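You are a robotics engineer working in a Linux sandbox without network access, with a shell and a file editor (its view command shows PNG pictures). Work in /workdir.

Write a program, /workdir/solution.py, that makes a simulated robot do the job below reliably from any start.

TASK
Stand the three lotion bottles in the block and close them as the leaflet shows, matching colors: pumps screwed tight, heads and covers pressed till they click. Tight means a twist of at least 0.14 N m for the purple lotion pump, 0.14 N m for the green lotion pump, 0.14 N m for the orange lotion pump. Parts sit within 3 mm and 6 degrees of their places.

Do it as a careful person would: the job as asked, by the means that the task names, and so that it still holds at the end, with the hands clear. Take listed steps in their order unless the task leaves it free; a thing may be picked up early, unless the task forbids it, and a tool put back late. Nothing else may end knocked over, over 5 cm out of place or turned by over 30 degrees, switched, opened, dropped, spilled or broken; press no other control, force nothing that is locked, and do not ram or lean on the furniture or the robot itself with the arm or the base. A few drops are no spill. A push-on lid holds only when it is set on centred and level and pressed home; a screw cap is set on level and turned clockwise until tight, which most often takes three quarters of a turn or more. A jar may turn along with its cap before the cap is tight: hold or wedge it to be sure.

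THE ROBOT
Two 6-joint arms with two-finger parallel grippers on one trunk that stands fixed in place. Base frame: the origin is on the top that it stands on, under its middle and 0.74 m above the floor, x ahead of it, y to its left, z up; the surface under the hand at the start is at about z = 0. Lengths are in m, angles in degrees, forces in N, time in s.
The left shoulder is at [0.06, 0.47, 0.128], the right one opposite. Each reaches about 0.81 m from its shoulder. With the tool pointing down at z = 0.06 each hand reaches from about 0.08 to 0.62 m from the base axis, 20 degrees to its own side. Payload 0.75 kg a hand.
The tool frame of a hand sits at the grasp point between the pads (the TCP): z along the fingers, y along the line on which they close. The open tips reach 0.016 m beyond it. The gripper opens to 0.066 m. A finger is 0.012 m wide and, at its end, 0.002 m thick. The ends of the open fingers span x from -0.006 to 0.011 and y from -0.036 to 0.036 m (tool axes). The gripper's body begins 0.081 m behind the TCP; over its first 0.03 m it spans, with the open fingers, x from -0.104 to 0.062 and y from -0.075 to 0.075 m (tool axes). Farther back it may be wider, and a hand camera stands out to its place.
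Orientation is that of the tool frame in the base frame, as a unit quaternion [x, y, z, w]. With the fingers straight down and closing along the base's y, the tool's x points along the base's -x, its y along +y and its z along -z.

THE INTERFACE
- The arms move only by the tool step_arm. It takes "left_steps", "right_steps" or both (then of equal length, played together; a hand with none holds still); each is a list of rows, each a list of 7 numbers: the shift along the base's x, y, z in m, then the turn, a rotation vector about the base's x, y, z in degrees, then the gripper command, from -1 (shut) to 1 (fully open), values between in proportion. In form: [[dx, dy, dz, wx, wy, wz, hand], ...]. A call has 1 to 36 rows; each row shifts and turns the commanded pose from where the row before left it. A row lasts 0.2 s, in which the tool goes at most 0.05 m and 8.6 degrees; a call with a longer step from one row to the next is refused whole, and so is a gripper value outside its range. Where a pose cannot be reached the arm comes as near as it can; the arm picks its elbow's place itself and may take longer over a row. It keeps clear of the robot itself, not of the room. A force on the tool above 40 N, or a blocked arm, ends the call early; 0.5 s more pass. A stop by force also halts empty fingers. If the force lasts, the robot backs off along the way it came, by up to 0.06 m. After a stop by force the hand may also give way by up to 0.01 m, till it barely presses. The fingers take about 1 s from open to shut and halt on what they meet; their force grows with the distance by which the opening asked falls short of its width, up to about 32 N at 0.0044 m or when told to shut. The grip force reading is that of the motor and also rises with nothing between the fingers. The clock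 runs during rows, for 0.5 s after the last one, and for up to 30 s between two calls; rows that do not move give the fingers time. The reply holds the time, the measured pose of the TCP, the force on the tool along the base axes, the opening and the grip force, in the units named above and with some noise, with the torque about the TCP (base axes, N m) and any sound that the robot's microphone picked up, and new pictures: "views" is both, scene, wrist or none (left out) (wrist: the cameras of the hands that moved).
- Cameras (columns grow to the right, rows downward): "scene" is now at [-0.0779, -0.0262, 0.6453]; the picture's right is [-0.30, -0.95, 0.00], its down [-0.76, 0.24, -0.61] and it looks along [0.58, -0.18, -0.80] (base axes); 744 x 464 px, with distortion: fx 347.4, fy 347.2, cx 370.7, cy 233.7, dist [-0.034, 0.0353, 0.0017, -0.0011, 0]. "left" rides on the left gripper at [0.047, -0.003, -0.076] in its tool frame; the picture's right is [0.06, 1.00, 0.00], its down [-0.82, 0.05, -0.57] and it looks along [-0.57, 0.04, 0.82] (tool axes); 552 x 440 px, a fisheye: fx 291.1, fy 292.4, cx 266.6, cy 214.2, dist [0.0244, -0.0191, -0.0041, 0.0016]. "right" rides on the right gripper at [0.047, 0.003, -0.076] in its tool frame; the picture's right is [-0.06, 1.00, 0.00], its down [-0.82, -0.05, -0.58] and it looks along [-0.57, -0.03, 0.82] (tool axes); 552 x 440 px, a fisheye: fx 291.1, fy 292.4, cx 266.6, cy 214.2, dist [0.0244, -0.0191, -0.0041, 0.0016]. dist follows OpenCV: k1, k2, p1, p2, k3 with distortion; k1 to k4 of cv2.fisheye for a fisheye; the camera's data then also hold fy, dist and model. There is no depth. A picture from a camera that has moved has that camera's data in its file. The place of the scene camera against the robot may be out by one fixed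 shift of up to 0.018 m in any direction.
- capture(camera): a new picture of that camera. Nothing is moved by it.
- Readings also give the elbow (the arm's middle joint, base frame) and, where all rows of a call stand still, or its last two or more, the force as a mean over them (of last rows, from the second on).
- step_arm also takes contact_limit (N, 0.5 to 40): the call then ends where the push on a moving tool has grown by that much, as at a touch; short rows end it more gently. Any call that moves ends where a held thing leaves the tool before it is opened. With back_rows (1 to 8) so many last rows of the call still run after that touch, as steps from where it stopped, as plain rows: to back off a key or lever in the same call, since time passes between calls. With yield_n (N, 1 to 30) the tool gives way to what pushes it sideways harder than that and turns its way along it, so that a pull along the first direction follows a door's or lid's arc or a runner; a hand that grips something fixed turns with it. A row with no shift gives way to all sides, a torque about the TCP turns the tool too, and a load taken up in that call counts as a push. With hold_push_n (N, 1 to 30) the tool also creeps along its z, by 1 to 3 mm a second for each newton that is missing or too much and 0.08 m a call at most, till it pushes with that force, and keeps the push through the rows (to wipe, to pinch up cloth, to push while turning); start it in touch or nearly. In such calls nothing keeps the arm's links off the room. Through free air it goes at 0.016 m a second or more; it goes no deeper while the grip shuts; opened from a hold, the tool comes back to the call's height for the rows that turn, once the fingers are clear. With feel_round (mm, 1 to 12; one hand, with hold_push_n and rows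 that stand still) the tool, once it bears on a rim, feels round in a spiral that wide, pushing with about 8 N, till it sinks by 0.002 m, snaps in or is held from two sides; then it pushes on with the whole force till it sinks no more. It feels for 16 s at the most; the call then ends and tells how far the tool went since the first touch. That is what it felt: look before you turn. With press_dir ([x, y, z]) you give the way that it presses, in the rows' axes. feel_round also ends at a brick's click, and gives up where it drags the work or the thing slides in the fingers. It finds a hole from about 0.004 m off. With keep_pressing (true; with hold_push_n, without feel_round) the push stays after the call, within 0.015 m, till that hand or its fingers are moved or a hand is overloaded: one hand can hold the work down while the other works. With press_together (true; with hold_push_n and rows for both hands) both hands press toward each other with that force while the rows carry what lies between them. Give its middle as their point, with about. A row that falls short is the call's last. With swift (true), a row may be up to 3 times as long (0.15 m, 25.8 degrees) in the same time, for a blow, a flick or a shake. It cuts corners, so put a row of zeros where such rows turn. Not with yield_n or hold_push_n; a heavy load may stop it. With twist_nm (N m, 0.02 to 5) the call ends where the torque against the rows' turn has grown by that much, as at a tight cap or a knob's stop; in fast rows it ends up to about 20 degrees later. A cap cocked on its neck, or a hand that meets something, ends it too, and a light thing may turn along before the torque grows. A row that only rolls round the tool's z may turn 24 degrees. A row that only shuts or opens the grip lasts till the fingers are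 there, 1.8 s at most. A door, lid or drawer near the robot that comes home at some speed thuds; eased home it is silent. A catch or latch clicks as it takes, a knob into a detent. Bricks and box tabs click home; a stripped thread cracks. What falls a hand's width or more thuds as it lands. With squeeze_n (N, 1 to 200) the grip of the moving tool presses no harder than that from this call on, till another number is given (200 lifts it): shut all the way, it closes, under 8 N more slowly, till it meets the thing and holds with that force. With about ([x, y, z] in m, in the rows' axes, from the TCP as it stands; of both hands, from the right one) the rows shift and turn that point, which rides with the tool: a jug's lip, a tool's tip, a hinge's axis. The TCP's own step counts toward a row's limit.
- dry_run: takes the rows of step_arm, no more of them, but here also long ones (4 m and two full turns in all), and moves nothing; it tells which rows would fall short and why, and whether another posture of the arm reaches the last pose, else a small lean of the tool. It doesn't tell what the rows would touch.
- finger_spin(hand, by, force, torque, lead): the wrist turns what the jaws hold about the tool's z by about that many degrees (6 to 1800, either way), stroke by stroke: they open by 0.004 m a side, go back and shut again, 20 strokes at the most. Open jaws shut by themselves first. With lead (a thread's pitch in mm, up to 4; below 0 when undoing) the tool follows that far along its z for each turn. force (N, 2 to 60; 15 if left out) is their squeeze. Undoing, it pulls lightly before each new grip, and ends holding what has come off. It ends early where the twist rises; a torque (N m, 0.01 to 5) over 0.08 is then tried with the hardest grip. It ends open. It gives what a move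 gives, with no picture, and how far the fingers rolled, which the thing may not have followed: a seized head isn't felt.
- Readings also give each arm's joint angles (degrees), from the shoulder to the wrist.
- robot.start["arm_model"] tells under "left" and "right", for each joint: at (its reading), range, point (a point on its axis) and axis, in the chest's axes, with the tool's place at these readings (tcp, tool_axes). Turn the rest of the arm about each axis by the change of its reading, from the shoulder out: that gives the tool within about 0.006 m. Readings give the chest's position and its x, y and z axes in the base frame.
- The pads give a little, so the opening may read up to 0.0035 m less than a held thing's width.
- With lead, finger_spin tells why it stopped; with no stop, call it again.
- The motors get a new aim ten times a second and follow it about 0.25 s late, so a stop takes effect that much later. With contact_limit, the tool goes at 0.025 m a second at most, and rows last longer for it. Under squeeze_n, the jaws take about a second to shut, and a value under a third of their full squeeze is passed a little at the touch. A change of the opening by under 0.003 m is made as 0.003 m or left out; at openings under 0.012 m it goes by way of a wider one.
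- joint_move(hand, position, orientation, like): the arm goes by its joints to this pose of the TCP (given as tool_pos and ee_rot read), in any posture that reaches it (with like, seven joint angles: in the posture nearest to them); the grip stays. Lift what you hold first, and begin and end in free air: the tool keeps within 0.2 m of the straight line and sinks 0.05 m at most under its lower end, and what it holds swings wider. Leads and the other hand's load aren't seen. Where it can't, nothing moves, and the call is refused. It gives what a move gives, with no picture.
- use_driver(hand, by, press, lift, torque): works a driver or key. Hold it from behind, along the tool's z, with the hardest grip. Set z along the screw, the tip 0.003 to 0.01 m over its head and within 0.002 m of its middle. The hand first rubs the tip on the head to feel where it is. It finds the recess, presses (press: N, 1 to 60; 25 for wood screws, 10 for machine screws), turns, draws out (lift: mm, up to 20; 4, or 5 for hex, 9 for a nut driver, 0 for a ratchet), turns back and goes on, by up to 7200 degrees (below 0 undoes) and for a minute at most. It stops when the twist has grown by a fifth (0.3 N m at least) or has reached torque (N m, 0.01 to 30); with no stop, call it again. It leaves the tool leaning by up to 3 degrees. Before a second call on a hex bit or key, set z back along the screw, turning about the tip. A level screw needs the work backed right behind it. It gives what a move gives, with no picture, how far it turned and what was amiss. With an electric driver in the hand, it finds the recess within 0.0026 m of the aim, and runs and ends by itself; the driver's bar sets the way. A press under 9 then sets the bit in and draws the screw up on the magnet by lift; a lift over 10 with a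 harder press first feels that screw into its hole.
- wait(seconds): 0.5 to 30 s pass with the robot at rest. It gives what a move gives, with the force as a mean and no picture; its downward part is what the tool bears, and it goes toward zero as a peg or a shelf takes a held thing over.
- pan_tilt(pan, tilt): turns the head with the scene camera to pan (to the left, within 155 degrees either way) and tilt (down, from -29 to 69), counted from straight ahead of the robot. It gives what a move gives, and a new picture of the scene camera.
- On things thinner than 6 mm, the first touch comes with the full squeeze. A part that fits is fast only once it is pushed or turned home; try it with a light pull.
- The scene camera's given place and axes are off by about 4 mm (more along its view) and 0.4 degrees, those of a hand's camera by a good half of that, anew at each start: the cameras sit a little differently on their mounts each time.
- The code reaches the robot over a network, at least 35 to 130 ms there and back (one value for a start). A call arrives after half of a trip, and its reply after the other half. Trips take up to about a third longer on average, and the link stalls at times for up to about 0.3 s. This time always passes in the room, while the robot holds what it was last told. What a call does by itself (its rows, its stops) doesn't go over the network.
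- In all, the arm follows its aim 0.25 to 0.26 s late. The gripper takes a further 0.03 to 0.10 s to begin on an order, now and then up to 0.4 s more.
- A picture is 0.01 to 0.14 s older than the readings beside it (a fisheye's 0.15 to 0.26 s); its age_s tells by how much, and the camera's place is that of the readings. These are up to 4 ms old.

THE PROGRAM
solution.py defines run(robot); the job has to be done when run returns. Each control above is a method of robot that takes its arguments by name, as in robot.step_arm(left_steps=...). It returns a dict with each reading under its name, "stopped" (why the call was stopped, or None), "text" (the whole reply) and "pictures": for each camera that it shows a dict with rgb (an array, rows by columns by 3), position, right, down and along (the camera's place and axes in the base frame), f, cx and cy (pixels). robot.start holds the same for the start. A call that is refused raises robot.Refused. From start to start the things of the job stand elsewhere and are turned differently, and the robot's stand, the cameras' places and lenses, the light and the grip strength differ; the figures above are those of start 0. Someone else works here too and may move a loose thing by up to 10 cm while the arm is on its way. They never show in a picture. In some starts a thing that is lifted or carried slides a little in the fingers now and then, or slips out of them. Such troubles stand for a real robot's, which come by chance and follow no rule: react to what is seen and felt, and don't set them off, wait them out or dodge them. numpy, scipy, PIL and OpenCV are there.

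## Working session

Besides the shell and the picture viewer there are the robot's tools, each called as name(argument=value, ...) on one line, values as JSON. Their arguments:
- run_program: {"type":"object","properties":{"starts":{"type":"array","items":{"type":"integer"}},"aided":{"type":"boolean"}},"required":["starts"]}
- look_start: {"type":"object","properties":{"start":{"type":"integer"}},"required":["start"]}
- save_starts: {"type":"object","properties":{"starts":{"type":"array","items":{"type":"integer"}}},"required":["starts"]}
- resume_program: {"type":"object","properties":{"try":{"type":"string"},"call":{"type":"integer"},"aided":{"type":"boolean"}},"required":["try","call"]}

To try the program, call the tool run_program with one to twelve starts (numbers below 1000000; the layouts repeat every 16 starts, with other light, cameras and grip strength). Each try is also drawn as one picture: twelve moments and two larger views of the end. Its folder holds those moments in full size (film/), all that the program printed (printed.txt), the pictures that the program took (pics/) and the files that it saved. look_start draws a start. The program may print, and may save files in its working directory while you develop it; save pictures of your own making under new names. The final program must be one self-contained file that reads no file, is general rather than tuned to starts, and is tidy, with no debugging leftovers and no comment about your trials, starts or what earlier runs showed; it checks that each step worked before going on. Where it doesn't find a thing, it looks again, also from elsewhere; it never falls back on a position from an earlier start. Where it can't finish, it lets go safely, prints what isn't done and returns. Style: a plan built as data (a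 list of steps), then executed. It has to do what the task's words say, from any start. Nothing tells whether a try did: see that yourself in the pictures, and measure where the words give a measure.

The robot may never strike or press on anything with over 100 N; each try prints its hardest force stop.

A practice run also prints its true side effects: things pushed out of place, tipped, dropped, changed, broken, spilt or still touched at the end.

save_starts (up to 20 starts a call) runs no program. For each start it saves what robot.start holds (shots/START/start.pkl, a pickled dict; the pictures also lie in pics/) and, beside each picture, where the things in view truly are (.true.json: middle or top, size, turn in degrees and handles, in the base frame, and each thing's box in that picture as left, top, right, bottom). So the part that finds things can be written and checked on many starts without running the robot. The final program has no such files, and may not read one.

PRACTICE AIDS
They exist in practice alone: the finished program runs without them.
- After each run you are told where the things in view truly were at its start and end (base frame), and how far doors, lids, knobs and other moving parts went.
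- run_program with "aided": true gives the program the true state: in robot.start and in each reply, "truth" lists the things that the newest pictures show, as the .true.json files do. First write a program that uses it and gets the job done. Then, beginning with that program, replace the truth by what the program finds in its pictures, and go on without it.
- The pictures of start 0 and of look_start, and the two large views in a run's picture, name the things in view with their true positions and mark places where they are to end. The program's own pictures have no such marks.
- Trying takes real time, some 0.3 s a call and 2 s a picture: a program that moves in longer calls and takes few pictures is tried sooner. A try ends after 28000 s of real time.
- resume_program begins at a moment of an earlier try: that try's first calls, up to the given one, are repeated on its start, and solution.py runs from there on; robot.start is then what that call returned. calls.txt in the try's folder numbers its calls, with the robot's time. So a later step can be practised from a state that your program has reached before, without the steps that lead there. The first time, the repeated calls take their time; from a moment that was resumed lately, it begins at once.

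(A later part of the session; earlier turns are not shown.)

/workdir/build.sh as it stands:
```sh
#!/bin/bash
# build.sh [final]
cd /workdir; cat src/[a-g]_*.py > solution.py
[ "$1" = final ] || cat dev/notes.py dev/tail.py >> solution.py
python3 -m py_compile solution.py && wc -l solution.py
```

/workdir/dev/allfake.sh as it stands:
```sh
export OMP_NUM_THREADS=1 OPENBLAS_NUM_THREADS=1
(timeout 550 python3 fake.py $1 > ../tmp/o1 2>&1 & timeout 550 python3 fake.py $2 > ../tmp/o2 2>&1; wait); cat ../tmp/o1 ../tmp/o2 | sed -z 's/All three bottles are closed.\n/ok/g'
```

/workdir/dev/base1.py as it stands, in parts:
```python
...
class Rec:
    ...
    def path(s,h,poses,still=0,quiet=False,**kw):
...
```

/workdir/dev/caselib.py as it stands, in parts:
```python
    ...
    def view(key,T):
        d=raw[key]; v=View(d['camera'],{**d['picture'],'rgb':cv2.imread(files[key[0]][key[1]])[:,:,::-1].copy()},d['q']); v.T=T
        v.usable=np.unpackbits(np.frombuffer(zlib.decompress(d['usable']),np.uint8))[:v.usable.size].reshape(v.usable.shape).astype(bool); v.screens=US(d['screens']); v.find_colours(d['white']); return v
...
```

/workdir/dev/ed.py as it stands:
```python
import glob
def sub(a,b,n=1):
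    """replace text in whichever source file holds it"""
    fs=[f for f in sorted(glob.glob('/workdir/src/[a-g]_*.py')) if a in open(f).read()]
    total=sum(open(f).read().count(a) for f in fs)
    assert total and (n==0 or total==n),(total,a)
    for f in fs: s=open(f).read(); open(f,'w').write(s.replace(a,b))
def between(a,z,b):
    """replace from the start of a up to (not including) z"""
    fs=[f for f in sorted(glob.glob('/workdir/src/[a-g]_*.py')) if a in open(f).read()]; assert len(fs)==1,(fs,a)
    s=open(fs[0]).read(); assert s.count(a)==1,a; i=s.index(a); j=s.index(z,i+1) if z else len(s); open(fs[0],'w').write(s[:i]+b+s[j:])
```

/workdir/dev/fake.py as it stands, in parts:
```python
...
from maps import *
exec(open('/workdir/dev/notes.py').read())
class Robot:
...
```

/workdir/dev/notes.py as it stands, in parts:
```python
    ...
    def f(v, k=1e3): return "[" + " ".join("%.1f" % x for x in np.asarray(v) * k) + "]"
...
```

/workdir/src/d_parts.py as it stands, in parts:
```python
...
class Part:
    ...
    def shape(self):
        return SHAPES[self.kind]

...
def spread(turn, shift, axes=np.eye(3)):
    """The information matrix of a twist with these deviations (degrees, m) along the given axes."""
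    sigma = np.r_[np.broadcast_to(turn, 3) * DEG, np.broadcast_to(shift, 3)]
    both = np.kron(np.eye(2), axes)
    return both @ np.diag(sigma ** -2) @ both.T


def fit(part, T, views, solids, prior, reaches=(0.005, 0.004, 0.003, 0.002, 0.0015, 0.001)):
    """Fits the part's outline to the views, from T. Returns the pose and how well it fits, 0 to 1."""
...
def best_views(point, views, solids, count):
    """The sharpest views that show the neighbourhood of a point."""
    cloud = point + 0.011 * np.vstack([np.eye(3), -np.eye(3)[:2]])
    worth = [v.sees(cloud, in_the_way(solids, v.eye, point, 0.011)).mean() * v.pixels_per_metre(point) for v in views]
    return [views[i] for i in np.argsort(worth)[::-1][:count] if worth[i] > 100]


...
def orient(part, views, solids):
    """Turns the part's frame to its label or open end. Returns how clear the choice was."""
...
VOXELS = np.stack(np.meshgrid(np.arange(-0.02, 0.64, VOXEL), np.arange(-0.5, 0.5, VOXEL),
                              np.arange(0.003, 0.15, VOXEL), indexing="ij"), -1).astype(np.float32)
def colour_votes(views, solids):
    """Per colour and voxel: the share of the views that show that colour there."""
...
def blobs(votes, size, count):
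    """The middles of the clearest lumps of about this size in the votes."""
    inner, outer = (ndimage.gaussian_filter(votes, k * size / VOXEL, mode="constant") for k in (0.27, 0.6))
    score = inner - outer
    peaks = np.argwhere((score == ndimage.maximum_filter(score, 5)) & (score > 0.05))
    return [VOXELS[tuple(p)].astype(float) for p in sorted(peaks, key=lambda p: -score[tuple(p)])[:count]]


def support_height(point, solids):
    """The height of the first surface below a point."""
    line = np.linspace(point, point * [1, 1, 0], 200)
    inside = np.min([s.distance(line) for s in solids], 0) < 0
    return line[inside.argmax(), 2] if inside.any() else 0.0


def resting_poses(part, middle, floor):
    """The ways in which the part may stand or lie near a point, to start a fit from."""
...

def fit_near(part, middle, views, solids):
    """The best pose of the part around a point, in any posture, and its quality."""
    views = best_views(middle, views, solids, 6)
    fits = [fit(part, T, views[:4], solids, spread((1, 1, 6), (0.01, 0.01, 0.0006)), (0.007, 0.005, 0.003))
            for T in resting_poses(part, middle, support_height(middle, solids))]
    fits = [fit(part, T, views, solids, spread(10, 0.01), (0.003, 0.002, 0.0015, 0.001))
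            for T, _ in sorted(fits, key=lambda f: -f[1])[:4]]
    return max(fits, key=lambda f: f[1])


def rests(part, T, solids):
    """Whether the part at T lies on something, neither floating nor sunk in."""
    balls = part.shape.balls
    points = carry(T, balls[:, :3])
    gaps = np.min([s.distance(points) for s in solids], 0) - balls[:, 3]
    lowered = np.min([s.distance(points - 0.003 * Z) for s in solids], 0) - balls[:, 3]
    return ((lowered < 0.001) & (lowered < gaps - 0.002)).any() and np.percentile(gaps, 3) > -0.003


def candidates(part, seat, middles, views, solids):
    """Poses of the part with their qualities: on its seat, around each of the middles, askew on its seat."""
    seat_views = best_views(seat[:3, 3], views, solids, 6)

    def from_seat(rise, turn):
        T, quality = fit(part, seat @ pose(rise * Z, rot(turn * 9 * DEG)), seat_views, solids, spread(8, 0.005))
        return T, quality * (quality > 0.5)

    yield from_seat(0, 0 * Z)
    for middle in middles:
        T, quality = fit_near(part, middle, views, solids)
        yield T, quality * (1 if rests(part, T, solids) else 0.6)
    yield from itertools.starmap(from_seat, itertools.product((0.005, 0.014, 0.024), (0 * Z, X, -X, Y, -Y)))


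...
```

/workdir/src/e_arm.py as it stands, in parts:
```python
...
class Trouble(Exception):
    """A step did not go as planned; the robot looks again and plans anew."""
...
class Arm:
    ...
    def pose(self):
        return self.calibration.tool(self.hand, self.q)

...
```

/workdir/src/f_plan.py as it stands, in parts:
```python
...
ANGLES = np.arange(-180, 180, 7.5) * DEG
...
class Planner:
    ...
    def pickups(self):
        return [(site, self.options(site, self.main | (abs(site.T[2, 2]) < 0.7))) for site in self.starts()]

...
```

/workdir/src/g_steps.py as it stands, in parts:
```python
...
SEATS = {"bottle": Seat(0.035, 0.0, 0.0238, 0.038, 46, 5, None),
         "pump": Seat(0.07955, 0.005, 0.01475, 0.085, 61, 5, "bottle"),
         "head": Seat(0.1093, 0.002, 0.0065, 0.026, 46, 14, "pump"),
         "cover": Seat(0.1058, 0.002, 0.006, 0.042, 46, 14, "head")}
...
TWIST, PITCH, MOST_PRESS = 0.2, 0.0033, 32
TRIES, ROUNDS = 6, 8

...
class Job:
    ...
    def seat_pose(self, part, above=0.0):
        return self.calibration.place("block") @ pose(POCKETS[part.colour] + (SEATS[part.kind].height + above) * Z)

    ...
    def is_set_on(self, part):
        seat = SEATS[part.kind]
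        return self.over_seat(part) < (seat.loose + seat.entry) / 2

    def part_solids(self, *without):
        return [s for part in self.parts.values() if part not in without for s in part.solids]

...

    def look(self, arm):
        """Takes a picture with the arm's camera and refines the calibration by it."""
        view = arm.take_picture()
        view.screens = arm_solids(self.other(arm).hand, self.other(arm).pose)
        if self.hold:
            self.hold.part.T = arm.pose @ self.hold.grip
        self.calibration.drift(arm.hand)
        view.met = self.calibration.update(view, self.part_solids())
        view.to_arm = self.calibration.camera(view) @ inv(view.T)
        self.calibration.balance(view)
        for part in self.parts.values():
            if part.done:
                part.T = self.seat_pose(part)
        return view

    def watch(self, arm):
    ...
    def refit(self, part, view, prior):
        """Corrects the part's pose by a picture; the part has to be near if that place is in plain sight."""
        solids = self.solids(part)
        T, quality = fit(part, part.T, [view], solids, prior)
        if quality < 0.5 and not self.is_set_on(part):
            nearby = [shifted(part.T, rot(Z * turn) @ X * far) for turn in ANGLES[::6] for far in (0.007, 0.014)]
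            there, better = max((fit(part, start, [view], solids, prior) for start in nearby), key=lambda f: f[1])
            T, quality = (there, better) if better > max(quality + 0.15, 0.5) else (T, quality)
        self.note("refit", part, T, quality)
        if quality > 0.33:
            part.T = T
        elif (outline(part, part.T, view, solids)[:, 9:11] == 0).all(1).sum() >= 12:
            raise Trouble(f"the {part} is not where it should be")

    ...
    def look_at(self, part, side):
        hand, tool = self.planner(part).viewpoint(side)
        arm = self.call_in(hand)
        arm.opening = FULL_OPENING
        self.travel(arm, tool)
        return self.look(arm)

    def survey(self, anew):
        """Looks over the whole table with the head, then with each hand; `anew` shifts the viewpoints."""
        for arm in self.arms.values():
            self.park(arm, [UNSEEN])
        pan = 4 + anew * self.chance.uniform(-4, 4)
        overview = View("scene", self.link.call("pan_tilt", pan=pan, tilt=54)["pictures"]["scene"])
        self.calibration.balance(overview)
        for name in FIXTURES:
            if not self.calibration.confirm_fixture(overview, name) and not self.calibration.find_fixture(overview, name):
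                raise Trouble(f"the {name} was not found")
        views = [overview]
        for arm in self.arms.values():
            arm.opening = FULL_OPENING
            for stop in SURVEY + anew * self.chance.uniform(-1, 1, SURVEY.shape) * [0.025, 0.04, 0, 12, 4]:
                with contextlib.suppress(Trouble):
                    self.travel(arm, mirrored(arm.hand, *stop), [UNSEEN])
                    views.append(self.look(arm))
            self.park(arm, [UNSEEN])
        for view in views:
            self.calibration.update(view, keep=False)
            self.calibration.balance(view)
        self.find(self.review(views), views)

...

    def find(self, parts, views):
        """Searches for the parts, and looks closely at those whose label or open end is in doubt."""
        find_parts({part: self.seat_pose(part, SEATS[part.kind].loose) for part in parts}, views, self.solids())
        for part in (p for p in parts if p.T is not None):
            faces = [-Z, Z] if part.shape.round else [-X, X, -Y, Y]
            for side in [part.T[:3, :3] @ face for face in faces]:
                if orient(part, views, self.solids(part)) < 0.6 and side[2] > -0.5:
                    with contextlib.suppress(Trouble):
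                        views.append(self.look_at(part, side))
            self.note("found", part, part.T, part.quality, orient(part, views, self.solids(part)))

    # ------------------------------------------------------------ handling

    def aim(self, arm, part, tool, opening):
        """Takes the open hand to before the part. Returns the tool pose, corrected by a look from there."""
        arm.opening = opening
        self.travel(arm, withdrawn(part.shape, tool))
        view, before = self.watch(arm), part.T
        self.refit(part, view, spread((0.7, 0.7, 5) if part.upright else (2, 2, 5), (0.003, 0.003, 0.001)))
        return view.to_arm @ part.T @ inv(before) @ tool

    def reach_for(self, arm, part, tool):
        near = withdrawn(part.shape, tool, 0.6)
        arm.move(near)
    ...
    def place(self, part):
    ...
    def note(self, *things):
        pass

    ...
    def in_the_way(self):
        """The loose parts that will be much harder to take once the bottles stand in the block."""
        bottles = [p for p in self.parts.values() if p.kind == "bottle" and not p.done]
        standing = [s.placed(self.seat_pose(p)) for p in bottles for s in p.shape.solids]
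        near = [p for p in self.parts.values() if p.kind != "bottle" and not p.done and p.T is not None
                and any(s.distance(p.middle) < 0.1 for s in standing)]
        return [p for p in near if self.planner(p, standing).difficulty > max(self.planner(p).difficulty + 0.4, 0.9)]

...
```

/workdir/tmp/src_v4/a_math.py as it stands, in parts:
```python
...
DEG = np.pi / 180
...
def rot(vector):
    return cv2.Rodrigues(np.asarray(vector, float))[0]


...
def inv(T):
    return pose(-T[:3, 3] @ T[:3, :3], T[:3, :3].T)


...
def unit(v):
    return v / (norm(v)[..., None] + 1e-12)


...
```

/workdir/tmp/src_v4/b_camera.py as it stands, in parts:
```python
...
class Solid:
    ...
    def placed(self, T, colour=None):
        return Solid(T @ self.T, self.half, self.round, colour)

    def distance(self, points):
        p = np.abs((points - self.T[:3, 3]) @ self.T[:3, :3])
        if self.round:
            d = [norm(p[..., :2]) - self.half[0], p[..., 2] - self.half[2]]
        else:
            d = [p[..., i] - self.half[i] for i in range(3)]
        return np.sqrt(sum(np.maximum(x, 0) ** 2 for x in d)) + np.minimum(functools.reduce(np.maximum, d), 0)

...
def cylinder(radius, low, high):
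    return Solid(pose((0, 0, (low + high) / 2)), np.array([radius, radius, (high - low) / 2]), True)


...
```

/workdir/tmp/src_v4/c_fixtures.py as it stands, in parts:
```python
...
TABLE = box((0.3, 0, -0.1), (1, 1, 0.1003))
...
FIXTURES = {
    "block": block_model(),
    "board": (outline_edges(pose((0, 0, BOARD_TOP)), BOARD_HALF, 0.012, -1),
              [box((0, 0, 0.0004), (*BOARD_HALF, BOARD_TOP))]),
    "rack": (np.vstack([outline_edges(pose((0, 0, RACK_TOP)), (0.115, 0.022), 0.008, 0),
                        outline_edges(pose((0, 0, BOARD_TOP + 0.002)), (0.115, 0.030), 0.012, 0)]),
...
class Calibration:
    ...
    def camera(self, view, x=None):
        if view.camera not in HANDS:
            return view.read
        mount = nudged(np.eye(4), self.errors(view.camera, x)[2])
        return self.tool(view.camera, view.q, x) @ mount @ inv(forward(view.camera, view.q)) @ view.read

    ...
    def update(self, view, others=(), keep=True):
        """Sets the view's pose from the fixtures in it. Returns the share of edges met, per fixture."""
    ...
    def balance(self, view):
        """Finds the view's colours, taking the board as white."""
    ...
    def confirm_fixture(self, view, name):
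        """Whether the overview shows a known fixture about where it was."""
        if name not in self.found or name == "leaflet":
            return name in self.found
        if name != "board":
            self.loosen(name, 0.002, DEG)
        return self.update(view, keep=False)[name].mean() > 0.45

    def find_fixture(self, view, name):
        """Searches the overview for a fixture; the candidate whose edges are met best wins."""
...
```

```bash
cd /workdir && cat > tmp/e1.py <<'EOF'
import sys; sys.path.insert(0,'/workdir/dev')
from ed import *
between('def fit_near(', 'def rests(', '''def tumbled_poses(part, middle):
    """The part around a point, leaning every way."""
    for slope, count in ((22, 5), (45, 9), (68, 12), (112, 12), (135, 9), (158, 5), (180, 1)):
        for k, roll in itertools.product(range(count), (0,) if part.shape.round else (0, 30, 60)):
            yield pose(middle, rot(Z * 2 * np.pi * k / count) @ rot(Y * slope * DEG) @ rot(Z * roll * DEG))


def fit_near(part, middle, views, solids, tumbled=False):
    """The best pose of the part around a point, and its quality."""
    views = best_views(middle, views, solids, 6)
    if tumbled:
        starts, prior = tumbled_poses(part, middle), spread(8, 0.008)
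    else:
        starts, prior = resting_poses(part, middle, support_height(middle, solids)), spread((1, 1, 6), (0.01, 0.01, 0.0006))
    fits = [fit(part, T, views[:4], solids, prior, (0.007, 0.005, 0.003)) for T in starts]
    fits = [fit(part, T, views, solids, spread(10, 0.01), (0.003, 0.002, 0.0015, 0.001))
            for T, _ in sorted(fits, key=lambda f: -f[1])[:4]]
    T, quality = max(fits, key=lambda f: f[1])
    return T, quality * (1 if rests(part, T, solids) else 0.75) * (0.9 if tumbled else 1)


''')
between('def candidates(', None, '''def fit_again(part, T, views, solids):
    """Fits the part near a known pose. A bottle's neck is left out where a pump may be on it."""
    if part.kind == "bottle" and T[2, 2] > 0.9:
        solids = [*solids, cylinder(0.015, 0.0355, 0.06).placed(T, part.colour)]
    return fit(part, T, best_views(T[:3, 3], views, solids, 6), solids, spread(8, 0.005))


def candidates(part, seat, middles, views, solids):
    """Poses of the part with their qualities: on its seat, around the middles, askew on its seat, tumbled."""

    def from_seat(rise, turn):
        T, quality = fit_again(part, seat @ pose(rise * Z, rot(turn * 9 * DEG)), views, solids)
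        return T, quality * (quality > 0.5)

    yield from_seat(0, 0 * Z)
    yield from (fit_near(part, middle, views, solids) for middle in middles)
    yield from itertools.starmap(from_seat, itertools.product((0.005, 0.014, 0.024), (0 * Z, X, -X, Y, -Y)))
    yield from (fit_near(part, middle, views, solids, True) for middle in middles[:3] if part.quality < 0.55)


def find_parts(seats, views, solids):
    """Finds each part on its seat or anywhere on the table; where one is not found, its pose is None."""
    votes, solids = colour_votes(views, solids), [TABLE, *solids]
    sizes = {"bottle": 0.05, "cover": 0.03, "pump": 0.026, "head": 0.017}
    for kind, size in sizes.items():
        for part in (p for p in seats if p.kind == kind):
            part.T, part.quality = None, 0.0
            for T, quality in candidates(part, seats[part], blobs(votes[part.colour], size, 6), views, solids):
                if quality > max(part.quality, 0.3):
                    part.T, part.quality = T, quality
                if part.quality > 0.65:
                    break
            for solid in part.solids:
                votes[part.colour][solid.distance(VOXELS) < 0.005] = 0
            solids += part.solids
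''')
sub('''        solids = self.solids(part)
        T, quality = fit(part, part.T, best_views(part.middle, views, solids, 6), solids, spread(8, 0.006))
''','''        T, quality = fit_again(part, part.T, views, self.solids(part))
''')
between('    def find(self, parts, views):','    # ------------------------------------------------------------ handling','''    def find(self, parts, views):
        """Searches for the parts; looks closely at those whose pose, label or open end is in doubt."""
        for closer in (True, False):
            for part in parts:
                part.T = None
            find_parts({part: self.seat_pose(part, SEATS[part.kind].loose) for part in parts}, views, self.solids())
            vague = [p for p in parts if closer and p.T is not None and p.quality < 0.55]
            for part, way in itertools.product(vague, ANGLES[::16]):
                with contextlib.suppress(Trouble):
                    views.append(self.look_at(part, rot(Z * way) @ unit(X + Z)))
            if not vague:
                break
        for part in parts:
            part.T = part.T if part.quality > 0.4 else None
        for part in (p for p in parts if p.T is not None):
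            faces = [-Z, Z] if part.shape.round else [-X, X, -Y, Y]
            for side in [part.T[:3, :3] @ face for face in faces]:
                if orient(part, views, self.solids(part)) < 0.6 and side[2] > -0.5:
                    with contextlib.suppress(Trouble):
                        views.append(self.look_at(part, side))
            self.note("found", part, part.T, part.quality, orient(part, views, self.solids(part)))

''')
sub('''        view.met = self.calibration.update(view, self.part_solids())
        view.to_arm = self.calibration.camera(view) @ inv(view.T)
        self.calibration.balance(view)
        for part in self.parts.values():
            if part.done:
                part.T = self.seat_pose(part)
        return view
''','''        with self.block_measured():
            view.met = self.calibration.update(view, self.part_solids())
        view.to_arm = self.calibration.camera(view) @ inv(view.T)
        self.calibration.balance(view)
        return view
''')
sub('''    def look(self, arm):''','''    @contextlib.contextmanager
    def block_measured(self):
        """Lets the parts that stand in the block go along with it while its place is measured."""
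        riders, before = [p for p in self.parts.values() if self.is_set_on(p)], self.calibration.place("block")
        yield
        for part in riders:
            part.T = self.seat_pose(part) if part.done else self.calibration.place("block") @ inv(before) @ part.T

    def look(self, arm):''')
sub('''        for name in FIXTURES:
            if not self.calibration.confirm_fixture(overview, name) and not self.calibration.find_fixture(overview, name):
                raise Trouble(f"the {name} was not found")
''','''        with self.block_measured():
            for name in FIXTURES:
                if not (self.calibration.confirm_fixture(overview, name) or self.calibration.find_fixture(overview, name)):
                    raise Trouble(f"the {name} was not found")
''')
sub('TRIES, ROUNDS = 6, 8','TRIES, ROUNDS = 6, 24')
EOF
python3 tmp/e1.py && cd dev && python3 t54.py 024_start16 288 purple pump
```

```text
{'name': 'purple lotion pump', 'centre': [0.51, 0.076, 0.051], 'size': [0.03, 0.03, 0.095], 'yaw': 125.0, 'tilt': 147, 'foot_top_z': [0.0, 0.103]}
was [359.38  72.99 103.87]
lost ['purple pump']
blobs [array([500.,  75.,  33.]), array([ 545., -100.,   63.]), array([315.,  75.,  28.]), array([550.,  45.,  83.]), array([ 505., -345.,   38.]), array([ 270., -470.,   48.])]
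purple pump q0.69 (array([504.,  75.,  36.]), array([-0.54,  0.03, -0.84]))
16s
```

```bash
cd /workdir && cat > tmp/e1.py <<'EOF'
import sys; sys.path.insert(0,'/workdir/dev')
from ed import *
sub("self.main | (abs(site.T[2, 2]) < 0.7)", "self.main | (site.T[2, 2] < 0.7)")
sub('''if p.kind != "bottle" and not p.done and p.T is not None
''','''if p.kind != "bottle" and p.T is not None and not self.is_set_on(p)
''')
EOF
python3 tmp/e1.py && ./build.sh && cd dev && bash allfake.sh "8 0" "3 9"
```

```text
2123 solution.py
8 ok   cpu 37 t 951 calls 391 legs 18 [] max cost 2.08
0 ok   cpu 23 t 774 calls 319 legs 13 [] max cost 0.62
3 ok   cpu 33 t 798 calls 333 legs 14 [] max cost 1.2
9 ok   cpu 20 t 890 calls 374 legs 14 [' set_aside green pump'] max cost 0.62
```

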